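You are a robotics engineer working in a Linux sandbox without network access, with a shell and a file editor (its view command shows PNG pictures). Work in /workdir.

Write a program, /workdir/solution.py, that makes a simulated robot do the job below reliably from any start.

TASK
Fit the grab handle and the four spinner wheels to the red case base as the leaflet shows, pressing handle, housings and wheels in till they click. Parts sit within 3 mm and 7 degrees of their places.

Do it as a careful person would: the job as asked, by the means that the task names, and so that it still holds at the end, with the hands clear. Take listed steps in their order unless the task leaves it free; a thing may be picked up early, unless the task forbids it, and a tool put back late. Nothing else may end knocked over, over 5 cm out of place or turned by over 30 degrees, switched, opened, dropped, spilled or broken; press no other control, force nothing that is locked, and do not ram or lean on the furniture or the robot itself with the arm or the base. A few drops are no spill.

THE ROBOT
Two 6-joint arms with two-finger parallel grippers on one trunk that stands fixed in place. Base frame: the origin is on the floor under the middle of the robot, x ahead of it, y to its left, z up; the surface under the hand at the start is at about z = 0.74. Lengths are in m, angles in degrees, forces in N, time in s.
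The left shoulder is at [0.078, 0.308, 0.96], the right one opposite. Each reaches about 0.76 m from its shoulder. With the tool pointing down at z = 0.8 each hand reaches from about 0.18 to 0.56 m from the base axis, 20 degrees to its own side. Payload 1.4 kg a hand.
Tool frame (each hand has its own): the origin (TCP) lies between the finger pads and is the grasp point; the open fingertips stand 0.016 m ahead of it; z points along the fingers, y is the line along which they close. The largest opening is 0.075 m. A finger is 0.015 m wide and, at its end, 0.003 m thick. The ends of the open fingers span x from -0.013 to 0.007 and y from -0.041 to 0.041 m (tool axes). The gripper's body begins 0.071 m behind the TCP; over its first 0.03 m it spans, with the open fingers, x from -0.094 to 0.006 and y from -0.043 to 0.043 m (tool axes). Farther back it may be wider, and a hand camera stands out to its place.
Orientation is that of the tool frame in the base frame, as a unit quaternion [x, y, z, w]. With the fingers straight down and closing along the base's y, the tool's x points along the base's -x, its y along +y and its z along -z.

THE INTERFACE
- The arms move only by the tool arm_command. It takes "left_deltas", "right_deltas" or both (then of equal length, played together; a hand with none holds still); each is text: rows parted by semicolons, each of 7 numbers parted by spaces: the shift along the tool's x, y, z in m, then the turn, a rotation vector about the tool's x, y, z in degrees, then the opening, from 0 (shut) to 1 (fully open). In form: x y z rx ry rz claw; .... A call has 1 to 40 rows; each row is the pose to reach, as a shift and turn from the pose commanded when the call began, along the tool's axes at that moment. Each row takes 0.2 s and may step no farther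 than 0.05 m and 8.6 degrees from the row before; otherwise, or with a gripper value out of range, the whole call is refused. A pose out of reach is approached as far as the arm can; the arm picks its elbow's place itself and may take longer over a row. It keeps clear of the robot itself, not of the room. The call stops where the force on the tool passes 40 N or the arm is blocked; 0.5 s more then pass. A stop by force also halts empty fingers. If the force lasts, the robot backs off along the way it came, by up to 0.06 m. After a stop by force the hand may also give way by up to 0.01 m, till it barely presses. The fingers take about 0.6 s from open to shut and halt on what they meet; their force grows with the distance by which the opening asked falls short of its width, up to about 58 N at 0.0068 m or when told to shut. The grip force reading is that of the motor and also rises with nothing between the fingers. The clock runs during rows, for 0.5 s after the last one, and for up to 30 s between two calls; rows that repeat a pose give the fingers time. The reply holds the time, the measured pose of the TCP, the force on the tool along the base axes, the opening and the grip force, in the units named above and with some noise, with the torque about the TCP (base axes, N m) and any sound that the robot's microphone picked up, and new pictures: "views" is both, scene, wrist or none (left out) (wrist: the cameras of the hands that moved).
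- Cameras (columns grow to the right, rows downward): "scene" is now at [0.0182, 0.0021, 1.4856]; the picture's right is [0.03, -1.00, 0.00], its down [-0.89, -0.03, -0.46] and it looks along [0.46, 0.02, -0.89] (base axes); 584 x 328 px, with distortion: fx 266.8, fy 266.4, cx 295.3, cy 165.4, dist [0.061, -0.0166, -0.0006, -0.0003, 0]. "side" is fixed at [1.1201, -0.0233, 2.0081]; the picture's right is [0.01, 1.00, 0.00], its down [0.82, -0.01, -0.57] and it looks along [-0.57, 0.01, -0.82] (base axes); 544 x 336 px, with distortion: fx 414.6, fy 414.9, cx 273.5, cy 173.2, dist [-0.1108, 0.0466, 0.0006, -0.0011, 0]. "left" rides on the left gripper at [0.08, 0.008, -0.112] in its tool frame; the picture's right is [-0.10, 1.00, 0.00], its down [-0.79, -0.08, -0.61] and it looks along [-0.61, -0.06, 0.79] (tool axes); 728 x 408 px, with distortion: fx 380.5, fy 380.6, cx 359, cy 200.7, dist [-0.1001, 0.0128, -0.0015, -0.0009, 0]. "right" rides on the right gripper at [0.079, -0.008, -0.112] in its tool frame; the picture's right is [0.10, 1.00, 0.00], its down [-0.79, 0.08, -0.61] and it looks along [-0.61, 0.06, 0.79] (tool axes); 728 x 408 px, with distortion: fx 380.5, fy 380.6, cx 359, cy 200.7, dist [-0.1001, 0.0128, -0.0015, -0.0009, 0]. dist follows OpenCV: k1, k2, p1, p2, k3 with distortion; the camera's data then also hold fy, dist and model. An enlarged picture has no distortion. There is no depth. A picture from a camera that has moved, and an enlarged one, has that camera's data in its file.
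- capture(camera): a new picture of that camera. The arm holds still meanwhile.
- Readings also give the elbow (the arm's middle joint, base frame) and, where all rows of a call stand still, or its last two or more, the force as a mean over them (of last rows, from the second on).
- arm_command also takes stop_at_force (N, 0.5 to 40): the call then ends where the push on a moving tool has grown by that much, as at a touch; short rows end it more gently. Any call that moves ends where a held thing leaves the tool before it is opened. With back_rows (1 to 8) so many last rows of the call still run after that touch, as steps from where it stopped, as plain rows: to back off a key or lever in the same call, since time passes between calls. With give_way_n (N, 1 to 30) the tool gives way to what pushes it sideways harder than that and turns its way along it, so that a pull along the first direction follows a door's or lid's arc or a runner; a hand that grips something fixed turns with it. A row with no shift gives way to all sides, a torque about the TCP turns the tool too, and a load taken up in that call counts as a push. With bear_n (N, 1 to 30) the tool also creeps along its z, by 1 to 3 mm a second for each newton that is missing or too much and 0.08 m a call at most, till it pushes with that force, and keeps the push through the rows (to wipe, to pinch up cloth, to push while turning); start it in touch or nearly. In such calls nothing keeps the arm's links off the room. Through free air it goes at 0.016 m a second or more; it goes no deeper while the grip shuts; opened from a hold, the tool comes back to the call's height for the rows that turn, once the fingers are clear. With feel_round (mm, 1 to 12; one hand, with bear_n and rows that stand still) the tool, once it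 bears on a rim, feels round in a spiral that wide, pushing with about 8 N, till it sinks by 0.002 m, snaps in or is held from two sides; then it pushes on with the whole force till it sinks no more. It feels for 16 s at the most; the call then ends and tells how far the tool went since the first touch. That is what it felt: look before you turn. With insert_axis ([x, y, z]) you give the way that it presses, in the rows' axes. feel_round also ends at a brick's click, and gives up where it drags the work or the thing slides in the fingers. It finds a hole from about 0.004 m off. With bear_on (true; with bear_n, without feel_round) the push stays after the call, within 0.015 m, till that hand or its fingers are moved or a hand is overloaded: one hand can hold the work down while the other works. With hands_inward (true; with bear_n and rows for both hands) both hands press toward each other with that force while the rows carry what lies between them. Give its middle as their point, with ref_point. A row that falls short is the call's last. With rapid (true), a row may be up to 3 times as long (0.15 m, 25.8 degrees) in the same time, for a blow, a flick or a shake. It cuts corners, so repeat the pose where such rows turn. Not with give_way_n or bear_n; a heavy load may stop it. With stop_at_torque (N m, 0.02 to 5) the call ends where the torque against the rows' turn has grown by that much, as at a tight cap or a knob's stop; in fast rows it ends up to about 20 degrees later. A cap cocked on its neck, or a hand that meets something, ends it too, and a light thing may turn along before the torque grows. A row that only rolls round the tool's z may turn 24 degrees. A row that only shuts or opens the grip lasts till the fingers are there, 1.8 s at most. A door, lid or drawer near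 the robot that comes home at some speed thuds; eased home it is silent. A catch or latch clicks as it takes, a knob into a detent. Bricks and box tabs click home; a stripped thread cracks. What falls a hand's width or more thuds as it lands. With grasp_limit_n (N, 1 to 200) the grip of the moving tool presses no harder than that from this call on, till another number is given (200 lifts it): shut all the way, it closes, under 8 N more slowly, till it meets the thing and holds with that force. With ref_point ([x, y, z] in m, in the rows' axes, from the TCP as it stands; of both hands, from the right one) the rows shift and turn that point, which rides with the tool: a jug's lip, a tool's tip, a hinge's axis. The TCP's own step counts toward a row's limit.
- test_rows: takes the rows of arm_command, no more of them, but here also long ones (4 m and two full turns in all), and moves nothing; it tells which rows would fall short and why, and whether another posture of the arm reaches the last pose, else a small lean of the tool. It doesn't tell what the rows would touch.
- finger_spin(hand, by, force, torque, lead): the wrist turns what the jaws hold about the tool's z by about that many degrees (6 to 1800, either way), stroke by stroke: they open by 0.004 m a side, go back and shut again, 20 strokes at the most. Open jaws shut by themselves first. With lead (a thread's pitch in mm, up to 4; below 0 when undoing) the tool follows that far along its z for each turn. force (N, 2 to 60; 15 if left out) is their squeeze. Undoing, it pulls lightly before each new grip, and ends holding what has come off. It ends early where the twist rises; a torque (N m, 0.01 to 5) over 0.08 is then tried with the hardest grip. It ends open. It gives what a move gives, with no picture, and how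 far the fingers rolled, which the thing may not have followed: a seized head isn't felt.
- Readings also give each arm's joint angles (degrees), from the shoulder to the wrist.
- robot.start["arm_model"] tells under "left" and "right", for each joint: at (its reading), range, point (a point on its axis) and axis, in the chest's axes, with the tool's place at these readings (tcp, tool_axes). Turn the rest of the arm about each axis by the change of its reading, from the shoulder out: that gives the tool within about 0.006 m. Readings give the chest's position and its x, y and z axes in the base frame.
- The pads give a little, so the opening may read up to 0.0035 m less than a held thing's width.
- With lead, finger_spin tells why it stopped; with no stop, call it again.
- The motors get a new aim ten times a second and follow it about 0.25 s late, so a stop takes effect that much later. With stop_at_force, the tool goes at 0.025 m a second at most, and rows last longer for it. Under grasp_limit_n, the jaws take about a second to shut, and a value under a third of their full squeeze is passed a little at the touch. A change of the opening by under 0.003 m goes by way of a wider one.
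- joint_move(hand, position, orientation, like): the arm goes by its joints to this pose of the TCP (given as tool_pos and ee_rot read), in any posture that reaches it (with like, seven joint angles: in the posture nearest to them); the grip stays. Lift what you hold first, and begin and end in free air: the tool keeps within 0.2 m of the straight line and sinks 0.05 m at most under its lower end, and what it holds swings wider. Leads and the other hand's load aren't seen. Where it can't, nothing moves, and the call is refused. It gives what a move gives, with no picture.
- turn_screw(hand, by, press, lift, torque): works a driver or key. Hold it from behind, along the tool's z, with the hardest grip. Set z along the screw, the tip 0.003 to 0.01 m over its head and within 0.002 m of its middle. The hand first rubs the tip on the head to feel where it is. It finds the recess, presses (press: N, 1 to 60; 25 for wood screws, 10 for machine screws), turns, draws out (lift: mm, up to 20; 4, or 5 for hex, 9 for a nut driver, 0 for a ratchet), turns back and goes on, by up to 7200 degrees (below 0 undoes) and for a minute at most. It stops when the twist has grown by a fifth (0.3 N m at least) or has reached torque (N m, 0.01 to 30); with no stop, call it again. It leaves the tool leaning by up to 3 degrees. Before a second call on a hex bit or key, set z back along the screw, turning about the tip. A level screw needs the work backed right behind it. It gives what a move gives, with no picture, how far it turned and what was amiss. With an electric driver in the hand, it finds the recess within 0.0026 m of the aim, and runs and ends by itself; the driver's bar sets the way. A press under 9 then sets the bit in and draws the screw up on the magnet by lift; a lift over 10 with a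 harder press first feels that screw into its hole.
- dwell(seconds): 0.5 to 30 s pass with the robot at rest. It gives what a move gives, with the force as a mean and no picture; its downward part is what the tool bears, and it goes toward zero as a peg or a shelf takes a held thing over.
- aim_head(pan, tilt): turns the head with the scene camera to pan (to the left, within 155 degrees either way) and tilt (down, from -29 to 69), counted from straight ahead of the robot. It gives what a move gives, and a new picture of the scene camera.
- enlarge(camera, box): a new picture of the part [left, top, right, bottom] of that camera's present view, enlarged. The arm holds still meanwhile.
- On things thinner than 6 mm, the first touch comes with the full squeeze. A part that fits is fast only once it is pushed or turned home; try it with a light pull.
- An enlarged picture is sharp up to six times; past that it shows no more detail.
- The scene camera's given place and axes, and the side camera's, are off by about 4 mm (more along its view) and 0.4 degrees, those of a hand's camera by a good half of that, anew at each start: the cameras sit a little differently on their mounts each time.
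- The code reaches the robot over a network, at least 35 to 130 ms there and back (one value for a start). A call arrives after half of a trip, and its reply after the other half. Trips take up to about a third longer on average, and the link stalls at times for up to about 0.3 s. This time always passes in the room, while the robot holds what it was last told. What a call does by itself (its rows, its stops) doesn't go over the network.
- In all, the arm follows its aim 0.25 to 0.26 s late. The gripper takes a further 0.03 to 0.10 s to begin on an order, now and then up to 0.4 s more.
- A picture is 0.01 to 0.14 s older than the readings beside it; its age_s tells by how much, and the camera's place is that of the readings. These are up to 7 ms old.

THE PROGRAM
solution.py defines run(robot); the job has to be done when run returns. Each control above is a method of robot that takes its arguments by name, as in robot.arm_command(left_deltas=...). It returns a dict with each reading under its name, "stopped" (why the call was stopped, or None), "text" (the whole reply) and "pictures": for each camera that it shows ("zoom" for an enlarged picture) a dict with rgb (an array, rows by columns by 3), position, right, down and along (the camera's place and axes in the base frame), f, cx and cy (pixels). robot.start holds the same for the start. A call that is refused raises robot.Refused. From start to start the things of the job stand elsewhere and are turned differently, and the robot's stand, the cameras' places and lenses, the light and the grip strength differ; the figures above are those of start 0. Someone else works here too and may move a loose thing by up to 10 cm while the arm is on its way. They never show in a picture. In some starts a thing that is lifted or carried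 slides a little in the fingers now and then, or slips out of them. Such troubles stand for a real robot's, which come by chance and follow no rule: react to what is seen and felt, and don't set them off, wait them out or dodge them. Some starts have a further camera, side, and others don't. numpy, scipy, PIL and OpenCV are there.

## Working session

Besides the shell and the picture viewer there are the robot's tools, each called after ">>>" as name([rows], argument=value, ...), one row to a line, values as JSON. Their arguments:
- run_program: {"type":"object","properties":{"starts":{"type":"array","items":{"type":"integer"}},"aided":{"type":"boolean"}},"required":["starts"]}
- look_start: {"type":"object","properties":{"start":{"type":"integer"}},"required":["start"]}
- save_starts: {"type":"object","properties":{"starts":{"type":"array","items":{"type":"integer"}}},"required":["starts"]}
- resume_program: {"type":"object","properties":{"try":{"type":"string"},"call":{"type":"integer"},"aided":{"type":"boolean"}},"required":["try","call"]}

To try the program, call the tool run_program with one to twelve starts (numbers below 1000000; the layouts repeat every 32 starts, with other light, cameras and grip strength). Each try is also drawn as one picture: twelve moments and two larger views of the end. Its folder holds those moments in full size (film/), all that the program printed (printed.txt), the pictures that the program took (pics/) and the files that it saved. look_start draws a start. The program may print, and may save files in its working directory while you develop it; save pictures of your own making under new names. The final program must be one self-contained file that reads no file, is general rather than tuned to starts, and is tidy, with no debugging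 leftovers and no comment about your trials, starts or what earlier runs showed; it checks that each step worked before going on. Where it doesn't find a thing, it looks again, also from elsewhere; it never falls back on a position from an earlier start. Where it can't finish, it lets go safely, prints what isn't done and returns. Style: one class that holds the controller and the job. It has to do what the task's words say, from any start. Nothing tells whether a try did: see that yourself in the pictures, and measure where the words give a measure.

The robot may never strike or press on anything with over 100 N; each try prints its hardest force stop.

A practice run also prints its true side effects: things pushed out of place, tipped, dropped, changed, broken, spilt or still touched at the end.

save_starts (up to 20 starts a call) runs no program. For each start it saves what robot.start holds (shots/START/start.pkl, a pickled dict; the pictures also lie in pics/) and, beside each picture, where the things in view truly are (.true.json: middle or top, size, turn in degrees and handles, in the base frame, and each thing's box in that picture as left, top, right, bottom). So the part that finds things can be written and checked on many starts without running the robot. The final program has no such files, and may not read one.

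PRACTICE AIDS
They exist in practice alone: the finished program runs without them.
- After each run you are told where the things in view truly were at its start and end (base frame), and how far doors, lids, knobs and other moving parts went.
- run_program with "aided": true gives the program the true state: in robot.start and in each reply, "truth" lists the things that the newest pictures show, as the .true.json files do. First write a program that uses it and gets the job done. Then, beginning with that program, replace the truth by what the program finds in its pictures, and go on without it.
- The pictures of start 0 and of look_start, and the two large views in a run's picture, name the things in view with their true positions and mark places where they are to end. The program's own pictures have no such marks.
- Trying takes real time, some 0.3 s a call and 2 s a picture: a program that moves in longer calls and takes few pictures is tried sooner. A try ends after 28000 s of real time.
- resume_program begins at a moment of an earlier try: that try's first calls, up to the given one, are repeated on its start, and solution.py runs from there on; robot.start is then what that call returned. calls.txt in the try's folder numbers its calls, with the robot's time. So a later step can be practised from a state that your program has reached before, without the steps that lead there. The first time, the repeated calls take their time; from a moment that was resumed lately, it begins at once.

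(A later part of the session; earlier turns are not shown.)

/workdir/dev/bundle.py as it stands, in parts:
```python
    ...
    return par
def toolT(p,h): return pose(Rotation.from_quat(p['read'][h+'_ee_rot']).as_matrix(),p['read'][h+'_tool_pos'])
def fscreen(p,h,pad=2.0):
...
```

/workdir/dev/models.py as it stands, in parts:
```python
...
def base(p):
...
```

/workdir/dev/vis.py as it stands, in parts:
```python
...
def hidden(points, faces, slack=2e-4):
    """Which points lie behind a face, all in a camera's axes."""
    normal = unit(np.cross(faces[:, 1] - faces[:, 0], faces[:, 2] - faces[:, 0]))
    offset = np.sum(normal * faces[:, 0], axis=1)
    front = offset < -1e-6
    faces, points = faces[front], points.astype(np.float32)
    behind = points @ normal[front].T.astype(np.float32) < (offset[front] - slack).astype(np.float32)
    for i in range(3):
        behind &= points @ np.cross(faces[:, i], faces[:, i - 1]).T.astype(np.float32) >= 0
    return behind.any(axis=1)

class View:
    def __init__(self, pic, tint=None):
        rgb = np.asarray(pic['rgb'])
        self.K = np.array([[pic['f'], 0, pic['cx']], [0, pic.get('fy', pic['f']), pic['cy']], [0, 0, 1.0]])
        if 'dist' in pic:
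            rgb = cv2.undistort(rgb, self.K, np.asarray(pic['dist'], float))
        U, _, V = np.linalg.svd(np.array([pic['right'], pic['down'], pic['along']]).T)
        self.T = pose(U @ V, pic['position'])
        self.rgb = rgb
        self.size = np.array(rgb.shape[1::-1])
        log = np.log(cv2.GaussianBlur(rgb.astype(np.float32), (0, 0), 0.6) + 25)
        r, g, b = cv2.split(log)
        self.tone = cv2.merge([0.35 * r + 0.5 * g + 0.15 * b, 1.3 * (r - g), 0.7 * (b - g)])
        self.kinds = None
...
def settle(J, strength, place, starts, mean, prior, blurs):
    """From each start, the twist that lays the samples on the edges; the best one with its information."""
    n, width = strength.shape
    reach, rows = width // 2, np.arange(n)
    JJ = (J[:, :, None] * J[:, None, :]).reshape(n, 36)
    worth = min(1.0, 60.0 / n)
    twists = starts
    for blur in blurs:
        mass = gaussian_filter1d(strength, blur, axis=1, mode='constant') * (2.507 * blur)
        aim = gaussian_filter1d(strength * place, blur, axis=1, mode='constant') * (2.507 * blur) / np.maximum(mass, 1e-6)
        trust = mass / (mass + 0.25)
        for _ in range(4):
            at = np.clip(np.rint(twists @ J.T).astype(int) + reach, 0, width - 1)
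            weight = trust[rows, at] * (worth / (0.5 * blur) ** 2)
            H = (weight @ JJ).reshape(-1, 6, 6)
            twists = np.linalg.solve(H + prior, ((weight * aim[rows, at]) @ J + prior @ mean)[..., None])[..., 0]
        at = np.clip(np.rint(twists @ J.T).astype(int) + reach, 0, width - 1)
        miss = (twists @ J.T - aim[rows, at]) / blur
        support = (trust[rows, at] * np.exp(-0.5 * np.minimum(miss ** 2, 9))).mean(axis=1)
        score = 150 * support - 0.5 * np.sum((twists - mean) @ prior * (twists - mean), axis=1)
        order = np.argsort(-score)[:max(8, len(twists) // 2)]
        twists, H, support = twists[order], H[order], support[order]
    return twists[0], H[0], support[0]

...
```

View /tmp/v/a.png

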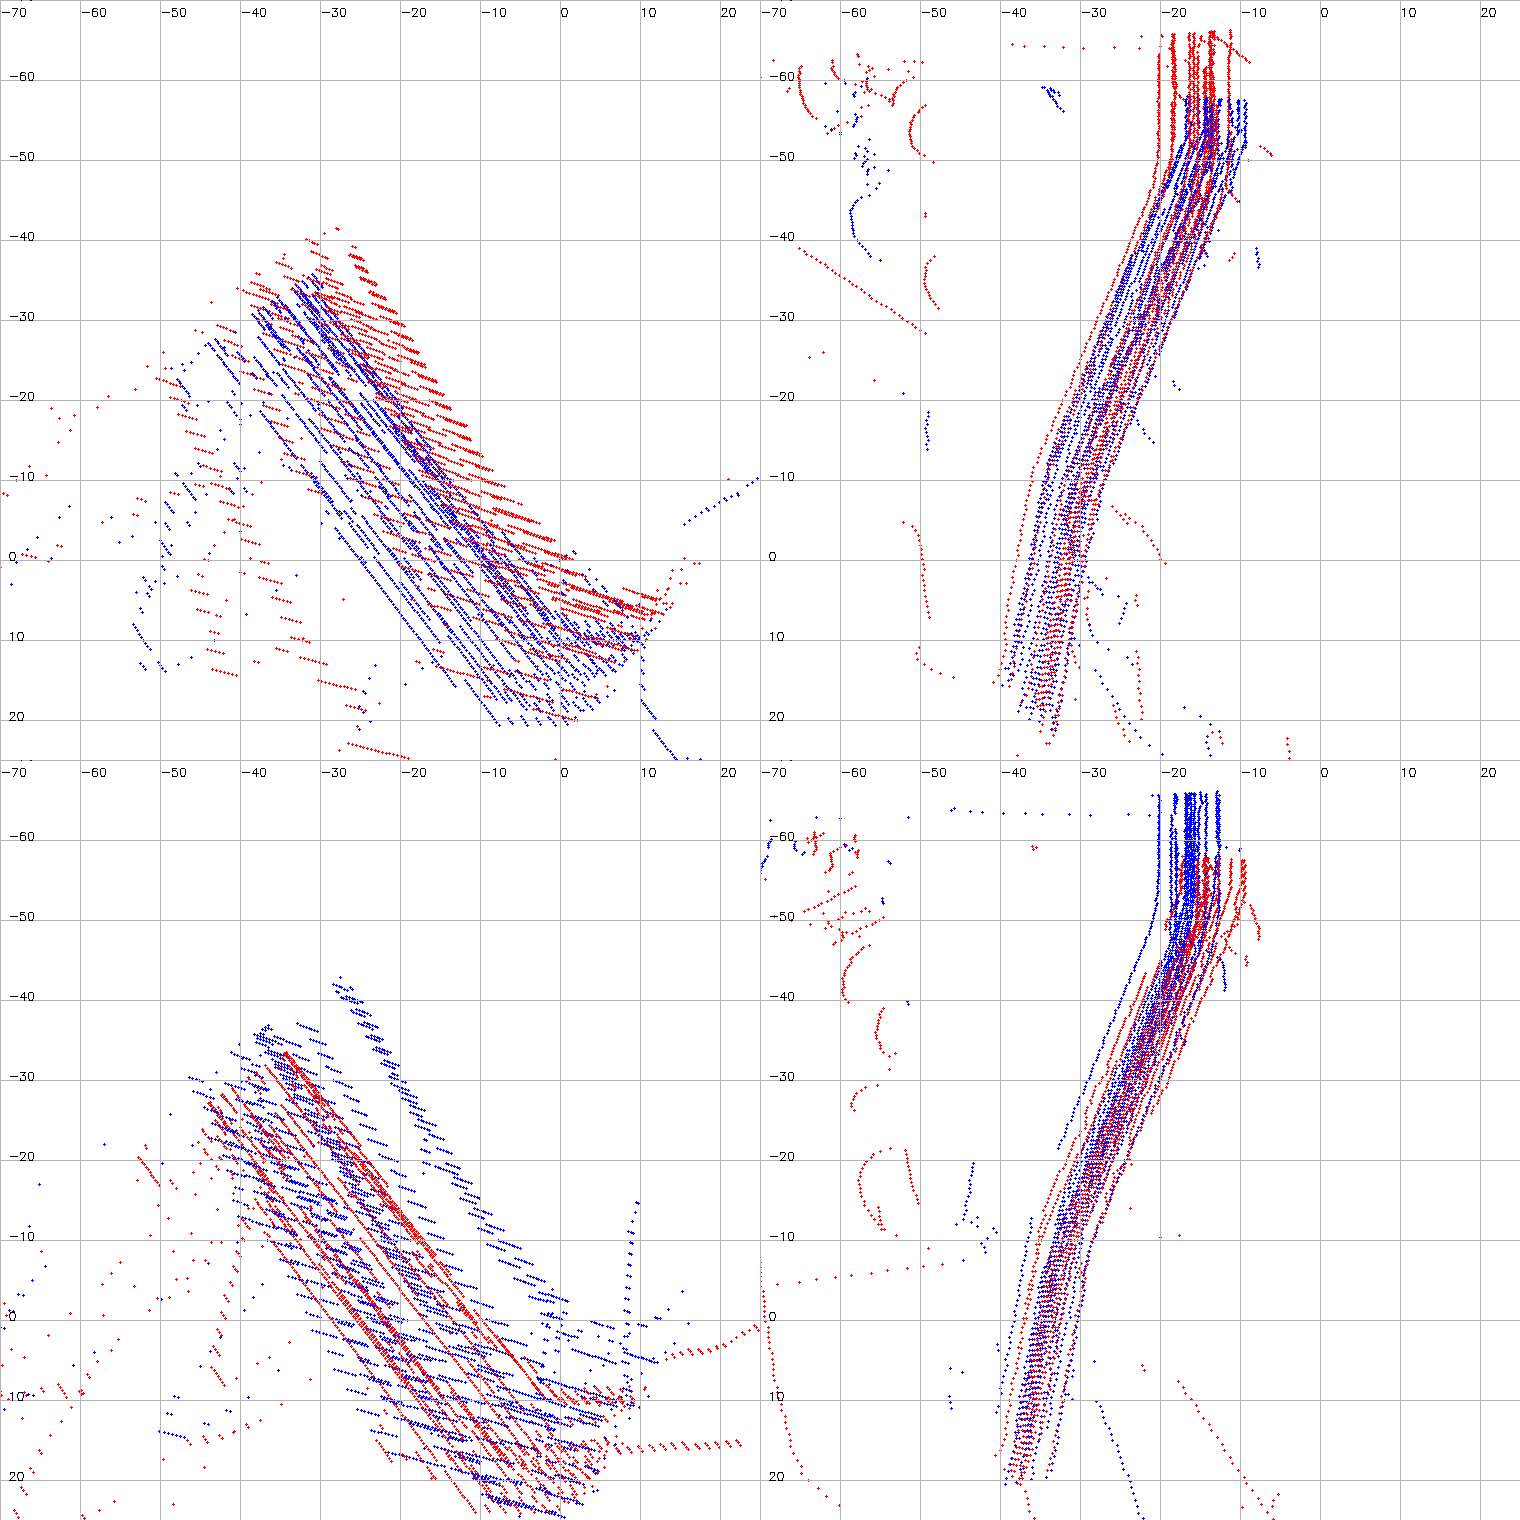

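```bash
mkdir -p /workdir/src; cd /workdir; cat > src/a_geometry.py <<'E'
"""Fits the grab handle and the four spinner wheels to the red case base.

Poses are 4 x 4 matrices in m; a twist is a shift and a rotation vector in a pose's own axes.
Shapes are drawn up in mm. The base's x runs along its long side, its label faces -y.
"""
from itertools import product
from types import SimpleNamespace as Record

import cv2
import numpy as np
from scipy.ndimage import gaussian_filter1d
from scipy.spatial.transform import Rotation

MM, DEG = 0.001, np.pi / 180
TABLE_Z = 0.74


# ---------------------------------------------------------------- poses

def rx(angle):
    c, s = np.cos(angle), np.sin(angle)
    return np.array([[1, 0, 0], [0, c, -s], [0, s, c]])


def ry(angle):
    c, s = np.cos(angle), np.sin(angle)
    return np.array([[c, 0, s], [0, 1, 0], [-s, 0, c]])


def rz(angle):
    c, s = np.cos(angle), np.sin(angle)
    return np.array([[c, -s, 0], [s, c, 0], [0, 0, 1]])


def turn(vector):
    return cv2.Rodrigues(np.array(vector, float))[0]


def rotvec(R):
    return Rotation.from_matrix(R).as_rotvec()


def pose(R=np.eye(3), p=(0, 0, 0)):
    T = np.eye(4)
    T[:3, :3], T[:3, 3] = R, p
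    return T


def inv(T):
    return pose(T[:3, :3].T, -T[:3, :3].T @ T[:3, 3])


def apply(T, points):
    return points @ T[:3, :3].T + T[:3, 3]


def nudge(T, twist):
    return T @ pose(turn(twist[3:]), twist[:3])


def twist_to(A, B):
    D = inv(A) @ B
    return np.r_[D[:3, 3], rotvec(D[:3, :3])]


def shifted(T, shift):
    return pose(T[:3, :3], T[:3, 3] + shift)


def raised(T, height):
    return shifted(T, (0, 0, height))


def unit(v):
    return v / np.maximum(np.linalg.norm(v, axis=-1, keepdims=True), 1e-12)


def spread(shift, angle, frame=np.eye(4)):
    """Covariance of a twist whose parts scatter so much in the axes of a frame."""
    R = frame[:3, :3]
    carry = np.block([[R, np.cross(frame[:3, 3], R.T).T], [np.zeros((3, 3)), R]])
    return carry @ np.diag(np.r_[np.ones(3) * shift, np.ones(3) * angle] ** 2) @ carry.T


# ---------------------------------------------------------------- the arms

SIDE = {'left': 1.0, 'right': -1.0}
UPPER_ARM, FOREARM, FOREARM_BEND = 0.264, float(np.hypot(0.245, 0.06)), float(np.arctan2(0.06, 0.245))
JOINT_RANGE = np.radians([[-148, 148], [-88, 118], [14, 175], [-88, 88], [-88, 88], [-118, 118]])
FLANGE = pose([[0, 0, 1], [0, 1, 0], [-1, 0, 0]], (0.1663, 0, -0.044))


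def arm_chain(hand, q):
    """The tool's pose, and the places and axes of the six joints."""
    R1 = rz(q[0])
    R2 = R1 @ ry(q[1])
    R3 = R2 @ ry(q[2] - np.pi / 2)
    R4 = R3 @ ry(q[3])
    R6 = R4 @ rz(q[4]) @ rx(q[5])
    places = np.cumsum([(0.06, 0.3 * SIDE[hand], 0.96), 0.02 * R1[:, 0], UPPER_ARM * R2[:, 2],
                        R3 @ (0.245, 0, 0.06), 0.074 * R4[:, 0], (0, 0, 0)], axis=0)
    axes = np.array([R1[:, 2], R1[:, 1], R1[:, 1], R1[:, 1], R4[:, 2], R6[:, 0]])
    return pose(R6, places[5]) @ FLANGE, places, axes


def tool_pose(hand, q):
    return arm_chain(hand, q)[0]


def jacobian(hand, q, point):
    """Shift of a point that rides with the tool, and the tool's turn, for each joint (robot's axes)."""
    _, places, axes = arm_chain(hand, q)
    return np.c_[np.cross(axes, point - places), axes].T


def joints_for(hand, T):
    """Joint angles that give a tool pose, or None."""
    wrist = T @ inv(FLANGE)
    x, y, z = wrist[:3, 3] - (0.06, 0.3 * SIDE[hand], 0.96)
    swing = np.arctan2(y, x)
    M = rz(-swing) @ wrist[:3, :3]
    pitch = np.arctan2(-M[2, 0], M[0, 0])
    out, up = np.hypot(x, y) - 0.02 - 0.074 * np.cos(pitch), z + 0.074 * np.sin(pitch)
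    fold = (out ** 2 + up ** 2 - UPPER_ARM ** 2 - FOREARM ** 2) / (2 * UPPER_ARM * FOREARM)
    if abs(fold) > 1:
        return None
    bend = np.arccos(fold)
    shoulder = np.arctan2(out, up) - np.arctan2(FOREARM * np.sin(bend), UPPER_ARM + FOREARM * fold)
    elbow = bend + FOREARM_BEND
    q = np.array([swing, shoulder, elbow, pitch - shoulder - elbow + np.pi / 2,
                  np.arcsin(np.clip(M[1, 0], -1, 1)), np.arctan2(-M[1, 2], M[1, 1])])
    return q if np.all((q >= JOINT_RANGE[:, 0]) & (q <= JOINT_RANGE[:, 1])) else None
E
cat > src/b_shapes.py <<'E'
# ---------------------------------------------------------------- shapes

DARK, STEEL, RED, ORANGE, PALE, GREEN, ANY = range(7)
ALONG_X = np.array([[0, 0, 1.0], [1, 0, 0], [0, 1, 0]])
CORNERS = np.array([[1, 1], [-1, 1], [-1, -1], [1, -1]])


def oblong(z, width, depth, radius=0.0, x=0.0, y=0.0, steps=4):
    angle = np.arange(4)[:, None] * np.pi / 2 + (np.linspace(0, np.pi / 2, steps + 1) if radius else np.zeros(1))
    corner = CORNERS * [width / 2 - radius, depth / 2 - radius] + [x, y]
    flat = (corner[:, None] + radius * np.dstack([np.cos(angle), np.sin(angle)])).reshape(-1, 2)
    return np.c_[flat, np.full(len(flat), z)]


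def circle(z, diameter, x=0.0, y=0.0, steps=32):
    angle = np.arange(steps) * 2 * np.pi / steps
    return np.c_[x + diameter / 2 * np.cos(angle), y + diameter / 2 * np.sin(angle), np.full(steps, z)]


def loft(rings, colours, rooted=False, axes=np.eye(3)):
    """The skin over a row of rings; a rooted one grows out of another skin.

    An edge is a row of: start, end, the normals and colours to its left and right, whether it is a root.
    """
    P = np.array(rings) @ axes.T * MM
    Q = np.roll(P, -1, axis=1)
    k, n = P.shape[:2]
    side = unit(np.cross(Q[1:] - P[:-1], P[1:] - Q[:-1]))
    caps = unit(np.cross(P, Q).sum(axis=1))
    normal = np.concatenate([np.tile(caps[0] * (1 if rooted else -1), (1, n, 1)), side, np.tile(caps[-1], (1, n, 1))])
    colour = np.broadcast_to(np.array(colours)[..., None], (k + 1, n))
    faces = [np.stack([P[:-1], Q[:-1], Q[1:]], axis=2), np.stack([P[:-1], Q[1:], P[1:]], axis=2),
             np.stack([np.tile(P[-1, 0], (n - 2, 1)), P[-1, 1:-1], P[-1, 2:]], axis=1)]
    if not rooted:
        faces.append(np.stack([np.tile(P[0, 0], (n - 2, 1)), P[0, 2:], P[0, 1:-1]], axis=1))
    root = np.zeros((k, n, 1))
    root[0] = rooted
    around = np.dstack([P, Q, normal[1:], normal[:-1], colour[1:], colour[:-1], root])
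    upward = np.dstack([P[:-1], P[1:], np.roll(side, 1, axis=1), side, colour[1:-1], colour[1:-1], root[1:]])
    return Record(faces=np.vstack([f.reshape(-1, 3, 3) for f in faces]), points=P.reshape(-1, 3),
                  edges=np.vstack([around.reshape(-1, 15), upward.reshape(-1, 15)]))


def solid(*skins):
    return Record(faces=np.vstack([s.faces for s in skins]), edges=np.vstack([s.edges for s in skins]),
                  points=np.vstack([s.points for s in skins]), hulls=[s.points for s in skins])
E
cat > src/c_edges.py <<'E'
# ---------------------------------------------------------------- fitting shapes to edges

def make_view(picture):
    rgb = np.asarray(picture['rgb'])
    K = np.array([[picture['f'], 0, picture['cx']], [0, picture.get('fy', picture['f']), picture['cy']], [0, 0, 1.0]])
    if 'dist' in picture:
        rgb = cv2.undistort(rgb, K, np.asarray(picture['dist'], float))
    U, _, V = np.linalg.svd(np.array([picture['right'], picture['down'], picture['along']]).T)
    r, g, b = cv2.split(cv2.GaussianBlur(rgb.astype(np.float32), (0, 0), 0.6))
    tone = cv2.merge([0.35 * r + 0.5 * g + 0.15 * b, 0.7 * (r - g), 0.5 * (b - g)])
    return Record(rgb=rgb, K=K, size=np.array(rgb.shape[1::-1]), pose=pose(U @ V, picture['position']), tone=tone,
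                  colours=None)


def project(view, points):
    return points[..., :2] / np.maximum(points[..., 2:], 0.01) * view.K[[0, 1], [0, 1]] + view.K[:2, 2]


def sight(view, pixels):
    flat = (np.asarray(pixels, float) - view.K[:2, 2]) / view.K[[0, 1], [0, 1]]
    return np.concatenate([flat, np.ones(flat.shape[:-1] + (1,))], axis=-1)


def hidden(points, faces):
    """Which points lie behind a face, all in a camera's axes."""
    normal = unit(np.cross(faces[:, 1] - faces[:, 0], faces[:, 2] - faces[:, 0]))
    offset = np.sum(normal * faces[:, 0], axis=1)
    front = offset < -1e-6
    faces, points = faces[front], points.astype(np.float32)
    behind = points @ normal[front].T.astype(np.float32) < (offset[front] - 0.2 * MM).astype(np.float32)
    for i in range(3):
        behind &= points @ np.cross(faces[:, i], faces[:, i - 1]).T.astype(np.float32) >= 0
    return behind.any(axis=1)


def edge_samples(view, shape, T, screens=(), spacing=5.0, most=1200):
    """Spots on the edges that show with the shape at T (camera's axes) behind the screens' faces."""
    e = shape.edges
    A, B = apply(T, e[:, :3]), apply(T, e[:, 3:6])
    back = -unit(A + B)
    left, right = (np.sum(e[:, k:k + 3] * (back @ T[:3, :3]), axis=1) > 0 for k in (6, 9))
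    sharp = (np.sum(e[:, 6:9] * e[:, 9:12], axis=1) < 0.9) | (e[:, 12] != e[:, 13])
    outline = (left != right) & (e[:, 14] == 0)
    use = np.flatnonzero((outline | left & right & sharp) & (np.maximum(A[:, 2], B[:, 2]) > 0.03))
    depth = np.maximum(np.minimum(A[use, 2], B[use, 2]), 0.08)
    length = np.linalg.norm(np.cross(B[use] - A[use], back[use]), axis=1) * view.K[0, 0] / depth
    at = np.arange(spacing / 2, length.sum() - 1e-6, spacing)
    ends = np.cumsum(length)
    k = np.searchsorted(ends, at)
    edge, share = use[k], 1 - (ends[k] - at) / length[k]
    P = A[edge] + share[:, None] * (B - A)[edge]
    pixels = project(view, P)
    keep = np.flatnonzero((P[:, 2] > 0.03) & np.all((pixels > 3) & (pixels < view.size - 4), axis=1))
    keep = keep[np.linspace(0, len(keep) - 1, min(len(keep), most)).astype(int)]
    keep = keep[~hidden(P[keep], np.vstack([apply(T, shape.faces), *screens]))]
    colours = np.c_[np.where(left, e[:, 12], ANY), np.where(right, e[:, 13], ANY)].astype(int)
    return Record(edge=edge[keep], share=share[keep], colours=colours[edge[keep]])


def edge_lines(view, shape, T, samples):
    """Where the samples show, the normals there (toward the edge's right), and their shift for a twist."""
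    A, B = shape.edges[samples.edge, :3], shape.edges[samples.edge, 3:6]
    X = A + samples.share[:, None] * (B - A)
    P = apply(T, X)
    pixels = project(view, P)
    along = unit(project(view, P + 0.1 * MM * unit(B - A) @ T[:3, :3].T) - pixels)
    normal = np.c_[-along[:, 1], along[:, 0]]
    slope = np.c_[normal, -np.sum(normal * P[:, :2], axis=1) / P[:, 2]] * view.K[0, 0] / P[:, 2:] @ T[:3, :3]
    return pixels, normal, np.c_[slope, np.cross(X, slope)]


def edge_evidence(view, pixels, normal, colours, reach):
    """For each sample and each step along its normal: how clearly a fitting edge shows, and just where."""
    steps = np.arange(-reach - 3, reach + 4, dtype=np.float32)
    tangent = np.c_[-normal[:, 1], normal[:, 0]]
    grid = (pixels[:, None] + steps[None, :, None] * normal[:, None]).astype(np.float32)
    strips = [cv2.remap(view.tone, grid + np.float32(t * tangent[:, None]), None, cv2.INTER_LINEAR,
                        borderMode=cv2.BORDER_REPLICATE) for t in (-2, 0, 2)]
    tone = sum(strips) / 3
    level = 25 + (tone[:, :-6, 0] + tone[:, 6:, 0]) / 2
    rise = np.linalg.norm(tone[:, 2:] - tone[:, :-2], axis=2)
    skew = np.linalg.norm(strips[2] - strips[0], axis=2)[:, 3:-3] / 2
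    a, b, c = rise[:, 1:-3], rise[:, 2:-2], rise[:, 3:-1]
    clear = np.maximum((b - 0.8 * skew - 0.5 * np.minimum(rise[:, :-4], rise[:, 4:])) / level - 0.008, 0)
    strength = ((b > a) & (b >= c)) * clear / (clear + 0.04)
    if view.colours is not None:
        spot = np.clip(np.rint(grid).astype(int), 0, view.size - 1)
        for side, span in enumerate((spot[:, :-6], spot[:, 6:])):
            strength *= 0.25 + 0.75 * view.colours[span[..., 1], span[..., 0], colours[:, side, None]]
    place = steps[3:-3] + np.clip(0.5 * (a - c) / np.minimum(a - 2 * b + c, -1e-6), -0.5, 0.5)
    return strength.astype(np.float32), place.astype(np.float32)


def settle_on_edges(J, strength, place, twists, mean, prior, blurs):
    """Draws each trial twist onto the edges; gives the best one, its information and its support."""
    n, width = strength.shape
    reach, rows = width // 2, np.arange(n)
    JJ = (J[:, :, None] * J[:, None, :]).reshape(n, 36)
    for blur in blurs:
        mass = gaussian_filter1d(strength, blur, axis=1, mode='constant')
        aim = gaussian_filter1d(strength * place, blur, axis=1, mode='constant') / np.maximum(mass, 1e-9)
        trust = mass / (mass + 0.1 / blur)
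        for _ in range(4):
            at = np.clip(np.rint(twists @ J.T).astype(int) + reach, 0, width - 1)
            weight = trust[rows, at] * (min(1.0, 60 / n) / (0.5 * blur) ** 2)
            H = (weight @ JJ).reshape(-1, 6, 6)
            twists = np.linalg.solve(H + prior, ((weight * aim[rows, at]) @ J + prior @ mean)[..., None])[..., 0]
        at = np.clip(np.rint(twists @ J.T).astype(int) + reach, 0, width - 1)
        miss = (twists @ J.T - aim[rows, at]) / blur
        support = (trust[rows, at] * np.exp(-0.5 * np.minimum(miss ** 2, 9))).mean(axis=1)
        score = 150 * support - 0.5 * np.sum((twists - mean) @ prior * (twists - mean), axis=1)
        order = np.argsort(-score)[:max(8, len(twists) // 2)]
        twists, H, support = twists[order], H[order], support[order]
    return twists[0], H[0], support[0]


def fit_shape(view, shape, guess, cover, screens=(), passes=3):
    """The shape's pose in the camera's axes, from a guess and that guess's covariance."""
    chance = np.random.default_rng(0)
    prior, root = np.linalg.inv(cover), np.linalg.cholesky(cover)
    T = guess
    for k in range(passes):
        samples = edge_samples(view, shape, T, screens)
        if len(samples.edge) < 12:
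            return Record(pose=guess, information=np.zeros((6, 6)), support=0.0, count=0)
        pixels, normal, J = edge_lines(view, shape, T, samples)
        scatter = max(np.sqrt(np.mean(np.sum((J @ root) ** 2, axis=1))), 1e-3)
        wide = min(scatter, 30.0 if k == 0 else 4.0 if k < passes - 1 else 1.5)
        twists = chance.normal(size=(int(12 + 12 * wide), 6)) @ root.T * (wide / scatter)
        twists[0] = 0
        blurs = [b for b in (7.0, 4.0, 2.2) if b < 0.8 * wide] + [1.3, 0.9]
        strength, place = edge_evidence(view, pixels, normal, samples.colours, int(3 * wide + 5))
        twist, H, support = settle_on_edges(J, strength, place, twists, twist_to(T, guess), prior, blurs)
        T = nudge(T, twist)
    return Record(pose=T, information=H, support=support, count=len(pixels))
E
cat > dev/lib.py <<'E'
"""dev: loads the source modules into one namespace, plus drawing and shape bundle helpers"""
import glob, pickle, json, time, sys, os
for _f in sorted(glob.glob('/workdir/src/[a-z]_*.py')):
    exec(compile(open(_f).read(), _f, 'exec'))
np.set_printoptions(precision=2, suppress=True, linewidth=160)
CAM0 = {h: pose(np.array([[-0.098 * s, 0.9952, 0], [-0.787, -0.0775 * s, -0.612], [-0.6093, -0.06 * s, 0.7907]]).T, [0.08, 0.008 * s, -0.112]) for h, s in SIDE.items()}
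def load(p): return pickle.load(open(p, 'rb'))
def readT(r, h): return pose(Rotation.from_quat(r[h + '_ee_rot']).as_matrix(), r[h + '_tool_pos'])
def canvas(view, scale=1, gamma=1.0):
    im = cv2.resize(cv2.cvtColor(view.rgb, cv2.COLOR_RGB2BGR), None, fx=scale, fy=scale, interpolation=cv2.INTER_CUBIC)
    return (255 * (im / 255.) ** gamma).astype(np.uint8)
def draw(view, shape, T, screens=(), im=None, scale=1, colour=(0, 255, 255), gamma=1.0):
    if im is None: im = canvas(view, scale, gamma)
    s = edge_samples(view, shape, T, screens, spacing=3.0 / scale, most=6000)
    if len(s.edge):
        for p in np.rint((edge_lines(view, shape, T, s)[0] + 0.5) * scale - 0.5).astype(int): im[p[1], p[0]] = colour
    return im
def grid(ims, cols, w=None):
    h0, w0 = ims[0].shape[:2]; w = w or w0; h = int(h0 * w / w0)
    ims = [cv2.resize(i, (w, h), interpolation=cv2.INTER_AREA) if i.shape[:2] != (h, w) else i for i in ims]
    while len(ims) % cols: ims.append(ims[0] * 0)
    return np.vstack([np.hstack(ims[i:i + cols]) for i in range(0, len(ims), cols)])
def bundle(build, par, free, views, Ts, screens, iters=8, win=(4,3,2.5,2,1.5,1.2,1.2,1.2), refit=None, sig=1.0, anchor=None, verbose=True):
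    """build(par, i) -> shape for view i. anchor = (poses, covariance) pins each view's pose."""
    par = dict(par); p0 = np.array([par[k] for k in free], float); m = len(free)
    for it in range(iters):
        A = np.eye(m) / sig ** 2; b = (p0 - np.array([par[k] for k in free])) / sig ** 2; keep = []; w_ = win[min(it, len(win) - 1)]; tot = []
        for i, v in enumerate(views):
            S = build(par, i); Sd = [build({**par, k: par[k] + 0.02}, i) for k in free]
            if refit is not None and it in (0, 2, 4): Ts[i] = fit_shape(v, S, Ts[i], refit, screens[i], passes=2).pose
            s = edge_samples(v, S, Ts[i], screens[i], spacing=3.0, most=2000)
            uv, nr, J = edge_lines(v, S, Ts[i], s)
            G = np.array([np.sum((edge_lines(v, x, Ts[i], s)[0] - uv) * nr, 1) / 0.02 for x in Sd]).T
            st, pl = edge_evidence(v, uv, nr, s.colours, 10)
            k = np.argmax(st * np.exp(-.5 * (pl / w_) ** 2), 1); r = pl[np.arange(len(k)), k]; w = st[np.arange(len(k)), k] * np.exp(-.5 * (r / w_) ** 2)
            tot.append(w.mean())
            Pr = np.diag([1e4] * 3 + [1e2] * 3) if anchor is None else np.linalg.inv(anchor[1])
            Hpp = J.T @ (J * w[:, None]) + Pr; Hpg = J.T @ (G * w[:, None]); Hi = np.linalg.inv(Hpp); gp = J.T @ (w * r)
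            if anchor is not None: gp = gp + Pr @ twist_to(Ts[i], anchor[0][i])
            A += G.T @ (G * w[:, None]) - Hpg.T @ Hi @ Hpg; b += G.T @ (w * r) - Hpg.T @ Hi @ gp; keep.append((Hi, gp, Hpg))
        d = np.linalg.solve(A, b)
        for k, x in zip(free, d): par[k] += x
        for i, (Hi, gp, Hpg) in enumerate(keep): Ts[i] = nudge(Ts[i], Hi @ (gp - Hpg @ d))
    if verbose:
        print('support', np.round(tot, 2)); print({k: round(float(par[k]), 2) for k in free}); print('sd', np.round(np.sqrt(np.diag(np.linalg.inv(A))), 2))
    return par
E
cat > /tmp/f2.py <<'E'
import sys; sys.path.insert(0,'/workdir/dev')
from lib import *
F=dict(z0=-50,b0=-47,f0=6,t0=25,z1=-12,b1=-24,f1=6,t1=7,z2=12,b2=-8,f2=6,t2=3.5,z3=16,b3=-3,f3=4,t3=2.5)
def fing(p,w):
    sk=[]
    for s in (1,-1):
        sk.append(loft([oblong(p['z%d'%i],p['f%d'%i]-p['b%d'%i],p['t%d'%i],0,(p['f%d'%i]+p['b%d'%i])/2,s*(500*w+p['t%d'%i]/2)) for i in range(4)],DARK,True))
    return solid(*sk)
views=[];Ts=[];ws=[];A=[]
for n in range(16):
    st=load(f'/workdir/shots/{n}/start.pkl')
    for h in SIDE:
        v=make_view(st['pictures'][h]); v.size=np.array([728,300]); views.append(v); ws.append(0.075); A.append(inv(CAM0[h]))
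        f=fit_shape(v,fing(F,0.075),A[-1],spread(3*MM,.25*DEG,CAM0[h])); Ts.append(f.pose)
cov=spread(2.5*MM/3,.25*DEG/3,CAM0['left'])
F=bundle(lambda p,i:fing(p,ws[i]),F,[k for k in F if k!='z3'],views,Ts,[()]*32,refit=spread(1*MM,.1*DEG,CAM0['left']),sig=2.0,anchor=(A,cov),iters=10)
tw=np.array([twist_to(inv(a),inv(t)) for a,t in zip(A,Ts)]); print('cam err mean',tw.mean(0)*np.r_[[1000]*3,[57.3]*3],'sd',tw.std(0)*np.r_[[1000]*3,[57.3]*3])
print('tool-frame mean',np.mean([inv(t)[:3,3]-inv(a)[:3,3] for a,t in zip(A,Ts)],0)*1000)
cv2.imwrite('/tmp/v/a.png',grid([draw(views[i],fing(F,.075),Ts[i],scale=3,gamma=.5)[380:950,450:1750] for i in (2,5,6)],1))
E
python3 /tmp/f2.py
```

```text
support [0.76 0.79 0.75 0.82 0.76 0.76 0.7  0.78 0.7  0.76 0.7  0.72 0.73 0.79 0.7  0.74 0.71 0.79 0.73 0.81 0.79 0.79 0.7  0.69 0.78 0.78 0.73 0.78 0.72 0.76 0.71
 0.82]
{'z0': -50.95, 'b0': -48.11, 'f0': 12.19, 't0': 17.78, 'z1': -13.46, 'b1': -26.63, 'f1': 8.51, 't1': 6.46, 'z2': 6.58, 'b2': -12.88, 'f2': 6.89, 't2': 4.27, 'b3': -3.72, 'f3': 6.56, 't3': 2.87}
sd [1.69 1.05 0.23 0.51 0.18 0.2  0.15 0.05 0.62 0.49 0.16 0.09 0.25 0.16 0.07]
cam err mean [ 0.45 -0.34  0.57  0.03  0.03  0.03] sd [1.39 1.1  2.76 0.07 0.19 0.14]
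tool-frame mean [-0.01  0.47  0.66]
```

View /tmp/v/a.png

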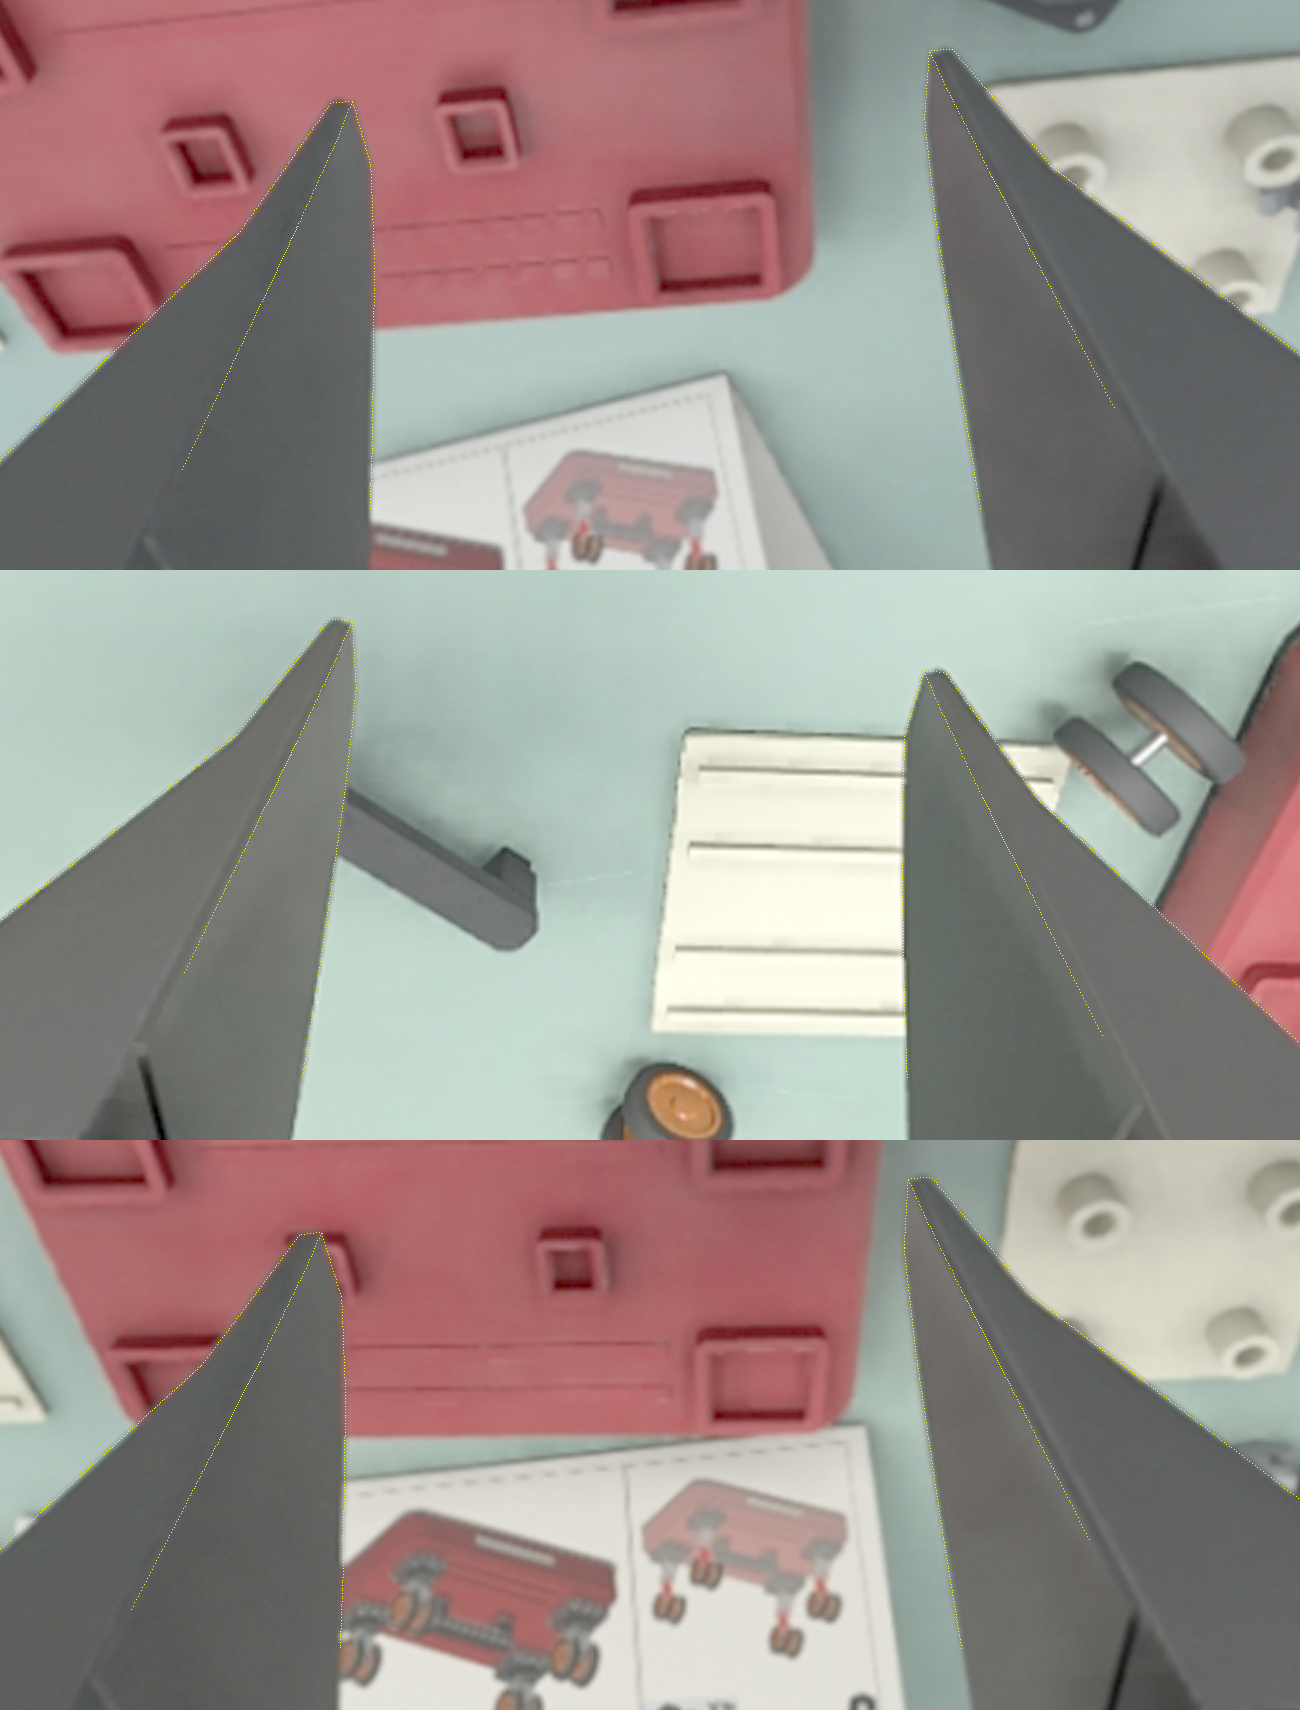

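```bash
cd /workdir; sed -i "s/\[k for k in F if k!='z3'\]/[k for k in F if k not in('z3','z0','f0','f1','f2')]/; s/z2=12,b2=-8,f2=6,t2=3.5/z2=7,b2=-13,f2=6,t2=4.5/" /tmp/f2.py; python3 /tmp/f2.py; cat /tmp/t3.py | head -60; ls /tmp/*.py /tmp/*.pk* 
```

```text
support [0.52 0.53 0.52 0.55 0.52 0.53 0.48 0.53 0.48 0.52 0.49 0.48 0.52 0.52 0.47 0.5  0.48 0.53 0.51 0.53 0.54 0.51 0.48 0.49 0.53 0.51 0.5  0.53 0.49 0.53 0.48
 0.53]
{'b0': -49.68, 't0': 21.32, 'z1': -12.62, 'b1': -28.89, 't1': 5.76, 'z2': -13.49, 'b2': -29.84, 't2': 6.22, 'b3': -7.83, 'f3': 3.48, 't3': 3.05}
sd [0.63 0.04 0.1  0.13 0.05 0.1  0.11 0.04 0.1  0.05 0.04]
cam err mean [ 0.46  1.83  2.21 -0.02  0.03  0.02] sd [1.27 1.16 2.75 0.05 0.05 0.1 ]
tool-frame mean [-2.79  0.48  0.63]
import sys,time,pickle,glob; sys.path.insert(0,'/workdir/dev')
from bundle import *; from mont import mont
from exp import CAM
np.set_printoptions(precision=2,suppress=True,linewidth=170)
R='runs/005_start0/'
BASE.update({'W': 190, 'r': 22, 'foot': 5.7, 'ch': 5.0, 'chz': 6, 'sx': 112, 'sy': 57, 'so': 48.8, 'si': 36.6, 'sh': 8.7, 'sr': 5.3, 'sc': 1.5, 'hx': 45, 'hox': 22.8, 'hoy': 26.8, 'hix': 14.6, 'hiy': 18.6, 'hr': 3.4, 'hh': 8.7, 'ry1': 44.5, 'ry2': 65.5, 'rl': 156, 'rw': 7, 'rh': 0.6})
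B=base(BASE); TB=pose(rz(np.radians(-90)),(0.413,-0.001,0.74))
log=pickle.load(open(R+'log.pk','rb')); out=[]
for tag,h,qc,read in log:
    p=pickle.load(open(R+tag+'.pkl','rb')); v=View(p); sc=fscreen(p,h); G=inv(v.T)@TB
    T,H,s,n=fit(v,B,G,about(G,[0,0,-0.05],.004,2.5),sc,passes=4)
    out.append(dict(tag=tag,h=h,qc=qc,read=read,cam=v.T,T=T,H=H,s=s))
pickle.dump(out,open('/tmp/arm.pk','wb'))
print(np.array([o['s'] for o in out]))
/tmp/arm.pk
/tmp/f1.py
/tmp/f2.py
/tmp/g.py
/tmp/k.py
/tmp/t1.py
/tmp/t2.py
/tmp/t3.py
/tmp/t4.py
/tmp/t5.py
/tmp/t6.py
/tmp/t7.py
```

```bash
cd /workdir; cat /tmp/t4.py /tmp/t5.py | cut -c1-330; echo ------; cat /tmp/t7.py | cut -c1-260
```

```text
import sys,time,pickle,glob; sys.path.insert(0,'/workdir/dev')
from bundle import *
from exp import CAM
np.set_printoptions(precision=2,suppress=True,linewidth=170)
out=pickle.load(open('/tmp/arm.pk','rb')); TB=pose(rz(np.radians(-90)),(0.413,-0.001,0.74))
def jac(h,q): 
    T=fk(h,q); return np.array([twist_to(T,fk(h,q+1e-5*e))/1e-5 for e in np.eye(6)]).T
for j in range(6):
    O=[o for o in out if f'stair{j}' in o['tag']]
    qr=np.array([q_from_reading('left',o['read']['left_joint angles']) for o in O]); qc=np.array([o['qc'] for o in O])
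    qt=np.array([ik('left',TB@inv(o['T'])@inv(CAM['left'])) for o in O])
    tq=[]
    for o,q in zip(O,qr):
        Rm=fk('left',q)[:3,:3]; tq.append(jac('left',q).T@np.r_[Rm.T@o['read']['left_contact_force'],Rm.T@o['read']['left_ft_torque']])
    print('joint',j+1); print(' cmd ',np.degrees(qc[:,j]-qc[0,j])); print(' read',np.degrees(qr[:,j]-qc[0,j])); print(' t-r ',np.degrees(qt[:,j]-qr[:,j])); print(' torq',np.array(tq)[:,j])
print('poses: read-cmd | true-read')
for o in out:
    if 'pose' in o['tag']:
        h=o['h']; qr=q_from_reading(h,o['read'][h+'_joint angles']); qt=ik(h,TB@inv(o['T'])@inv(CAM[h]))
        print(o['tag'][0],np.degrees(qr).round(0),np.degrees(qr-o['qc']),np.degrees(qt-qr) if qt is not None else None)
import sys,time,pickle,glob; sys.path.insert(0,'/workdir/dev')
from bundle import *
from exp import CAM
from scipy.optimize import least_squares
np.set_printoptions(precision=2,suppress=True,linewidth=170)
out=pickle.load(open('/tmp/arm.pk','rb')); TB=pose(rz(np.radians(-90)),(0.413,-0.001,0.74))
def grav(h,q):
    def U(q):
        T,P=fk(h,q,True); return 9.81*(1.0*(P[0,2]+P[1,2])/2+1.0*(P[1,2]+P[2,2])/2+0.45*P[2,2]+.35*P[3,2]+0.7*apply(T,np.array([-.04,0,-.1]))[2])
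    return -np.array([(U(q+1e-5*e)-U(q))/1e-5 for e in np.eye(6)])
for h in SIGN:
    O=[o for o in out if o['h']==h and ('pose' in o['tag'] or o['tag'][-2:] in('05','15'))]
    Q=np.array([q_from_reading(h,o['read'][h+'_joint angles']) for o in O]); C=np.array([o['qc'] for o in O]); G=np.array([grav(h,q) for q in Q])
    Sg=np.tanh(np.degrees(C-Q)/0.15)
    blocks=dict(off=(6,np.radians(2)),mount=(6,None),base=(6,None),flex=(6,np.radians(.3)),lash=(6,np.radians(.2)),gain=(6,0.02),sin=(12,np.radians(.5)))
    for use in (['off'],['off','mount'],['off','mount','base'],['off','mount','base','lash'],['off','mount','base','lash','flex'],['off','mount','base','lash','gain'],['off','mount','base','lash','flex','gain'],['off','mount','base','lash','flex','sin']):
        sc={k:(np.full(n,s) if s else np.r_[[.003]*3,[.01]*3]) for k,(n,s) in blocks.items()}
        def unpack(x):
            P={k:np.zeros(n) for k,(n,_) in blocks.items()}; i=0
            for k in use: P[k]=x[i:i+len(sc[k])]*sc[k]; i+=len(sc[k])
            return P
        def err(x):
            P=unpack(x); E=[]
            for o,q,g,s in zip(O,Q,G,Sg):
                T=nudge(fk(h,q+P['off']+P['flex']*g-P['lash']*s+P['gain']*(q-Q.mean(0))+P['sin'][:6]*np.sin(q)+P['sin'][6:]*np.cos(q))@CAM[h],P['mount'])
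                E.append(twist_to(T@inv(CAM[h]),nudge(TB,P['base'])@inv(o['T'])@inv(CAM[h])))
            return np.array(E)
        r=least_squares(lambda x:np.r_[(err(x)/np.r_[[.0005]*3,[.002]*3]).ravel(),x],np.zeros(sum(len(sc[k]) for k in use)))
        print(h,use,err(r.x).std(0)*np.r_[[1000]*3,[57.3]*3])
        if len(use)>=5:
            P=unpack(r.x); print('     ',{k:(P[k]*np.r_[[1000]*3,[57.3]*3] if k in('mount','base') else np.degrees(P[k])) for k in use})
    print('sag fit: read-cmd vs gravity'); 
    for j in range(6): print(j,np.polyfit(G[:,j],np.degrees(Q-C)[:,j],1) if G[:,j].std()>1e-3 else '',G[:,j].mean().round(2),np.degrees(Q-C)[:,j].std().round(2))
------
import sys,time,pickle,glob; sys.path.insert(0,'/workdir/dev'); sys.path.insert(0,'/tmp')
from bundle import *; from mont import mont; from t6 import multi
from exp import CAM
np.set_printoptions(precision=2,suppress=True,linewidth=150)
def job(build,par,fixed,items,sym=None):
    S=build(par); V=[];Ts=[];Sc=[]
    for f,h,Tw,Tt in items:
        p=pickle.load(open(f,'rb')); v=View(p)
        if Tw is None: Tw=toolT(p,h)@Tt
        sc=[apply(inv(v.T)@toolT(p,h),fingers(p['read'][h+'_width'],1.5).faces)] if '_s0' not in f else []
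        G=inv(v.T)@Tw; T,H,s,n=multi(v,S,G,sc)
        if '_s0' in f: 
            sc=[apply(T@inv(Tt),fingers(p['read'][h+'_width'],3).faces)]; T,H,s,n=multi(v,S,T,sc,.003)
        print(f[-18:],'%.2f'%s,n,twist_to(G,T)*np.r_[[1000]*3,[57.3]*3])
        V.append(v);Ts.append(T);Sc.append(sc)
    for k in range(2): par=bundle(build,par,[k for k in par if k not in fixed],V,Ts,Sc,refit=cov(.001,1.5),win=(6,5,4,3,2,1.5,1.5,1.2),verbose=k==1)
    S=build(par); ims=[]
    for v,T,sc in zip(V,Ts,Sc):
        im=draw(v,S,T,sc); u=v.project(T[:3,3]).astype(int); x=np.clip(u[0]-170,0,im.shape[1]-340); y=np.clip(u[1]-160,0,im.shape[0]-320); ims.append(im[y:y+320,x:x+340])
    return ims
R3,R4,R5='runs/003_start0/','runs/004_start0/','runs/005_start0/'
Rm=rz(np.radians(-165))@rx(np.radians(-68)); TF=pose(Rm,np.array([.38,.225,.754])-Rm@[0,.0045,.011])
job(fork,FORK,('sl','top','t','cd','zi'),[(f,'left',TF,None) for f in sorted(glob.glob(R5+'forkC*.pkl')+glob.glob(R3+'forkA?z.pkl'))])
TH=pose(rz(np.radians(-164)),(.267,.177,.7487)); Tt=inv(pose(down(16),(0.262,0.177,0.764)))@TH
ims=job(housing,HOUS,('w',),[(R3+'hous0z.pkl','left',TH,None),(R3+'hous1z.pkl','left',TH,None),(R4+'hous_pre.pkl','left',TH,None),(R4+'hous_own.pkl','left',None,Tt)]+[(R4+f'hous_s0_{a}.pkl','left',None,Tt) for a in(135,180,225)])
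TW=pose(rz(np.radians(-108)),(.462,-.424,.765)); Tt=inv(pose(down(-18),(0.4614,-0.4231,0.7738)))@TW
ims+=job(wheel,WHEEL,('D','cap','caph'),[(R3+'wheel1z.pkl','right',TW,None),(R3+'wheel2z.pkl','right',TW,None),(R5+'wheel_own.pkl','right',None,Tt)]+[(R5+f'wheel_s0_{a}.pkl','right',None,Tt) for a in(135,180,225,315)])
TG=pose(rz(np.radians(88)),(.286,-.278,.7487)); Tt=inv(pose(down(88),(0.2863,-0.259,0.7786)))@TG
ims+=job(handle,HANDLE,('L','x'),[(R3+f'handle{i}z.pkl','right',TG,None) for i in (0,2)]+[(R5+f'handle_s0_{a}.pkl','right',None,Tt) for a in(135,180,225,270,315)])
cv2.imwrite('pics/m.png',mont(ims,7,260,gamma=.7))
```

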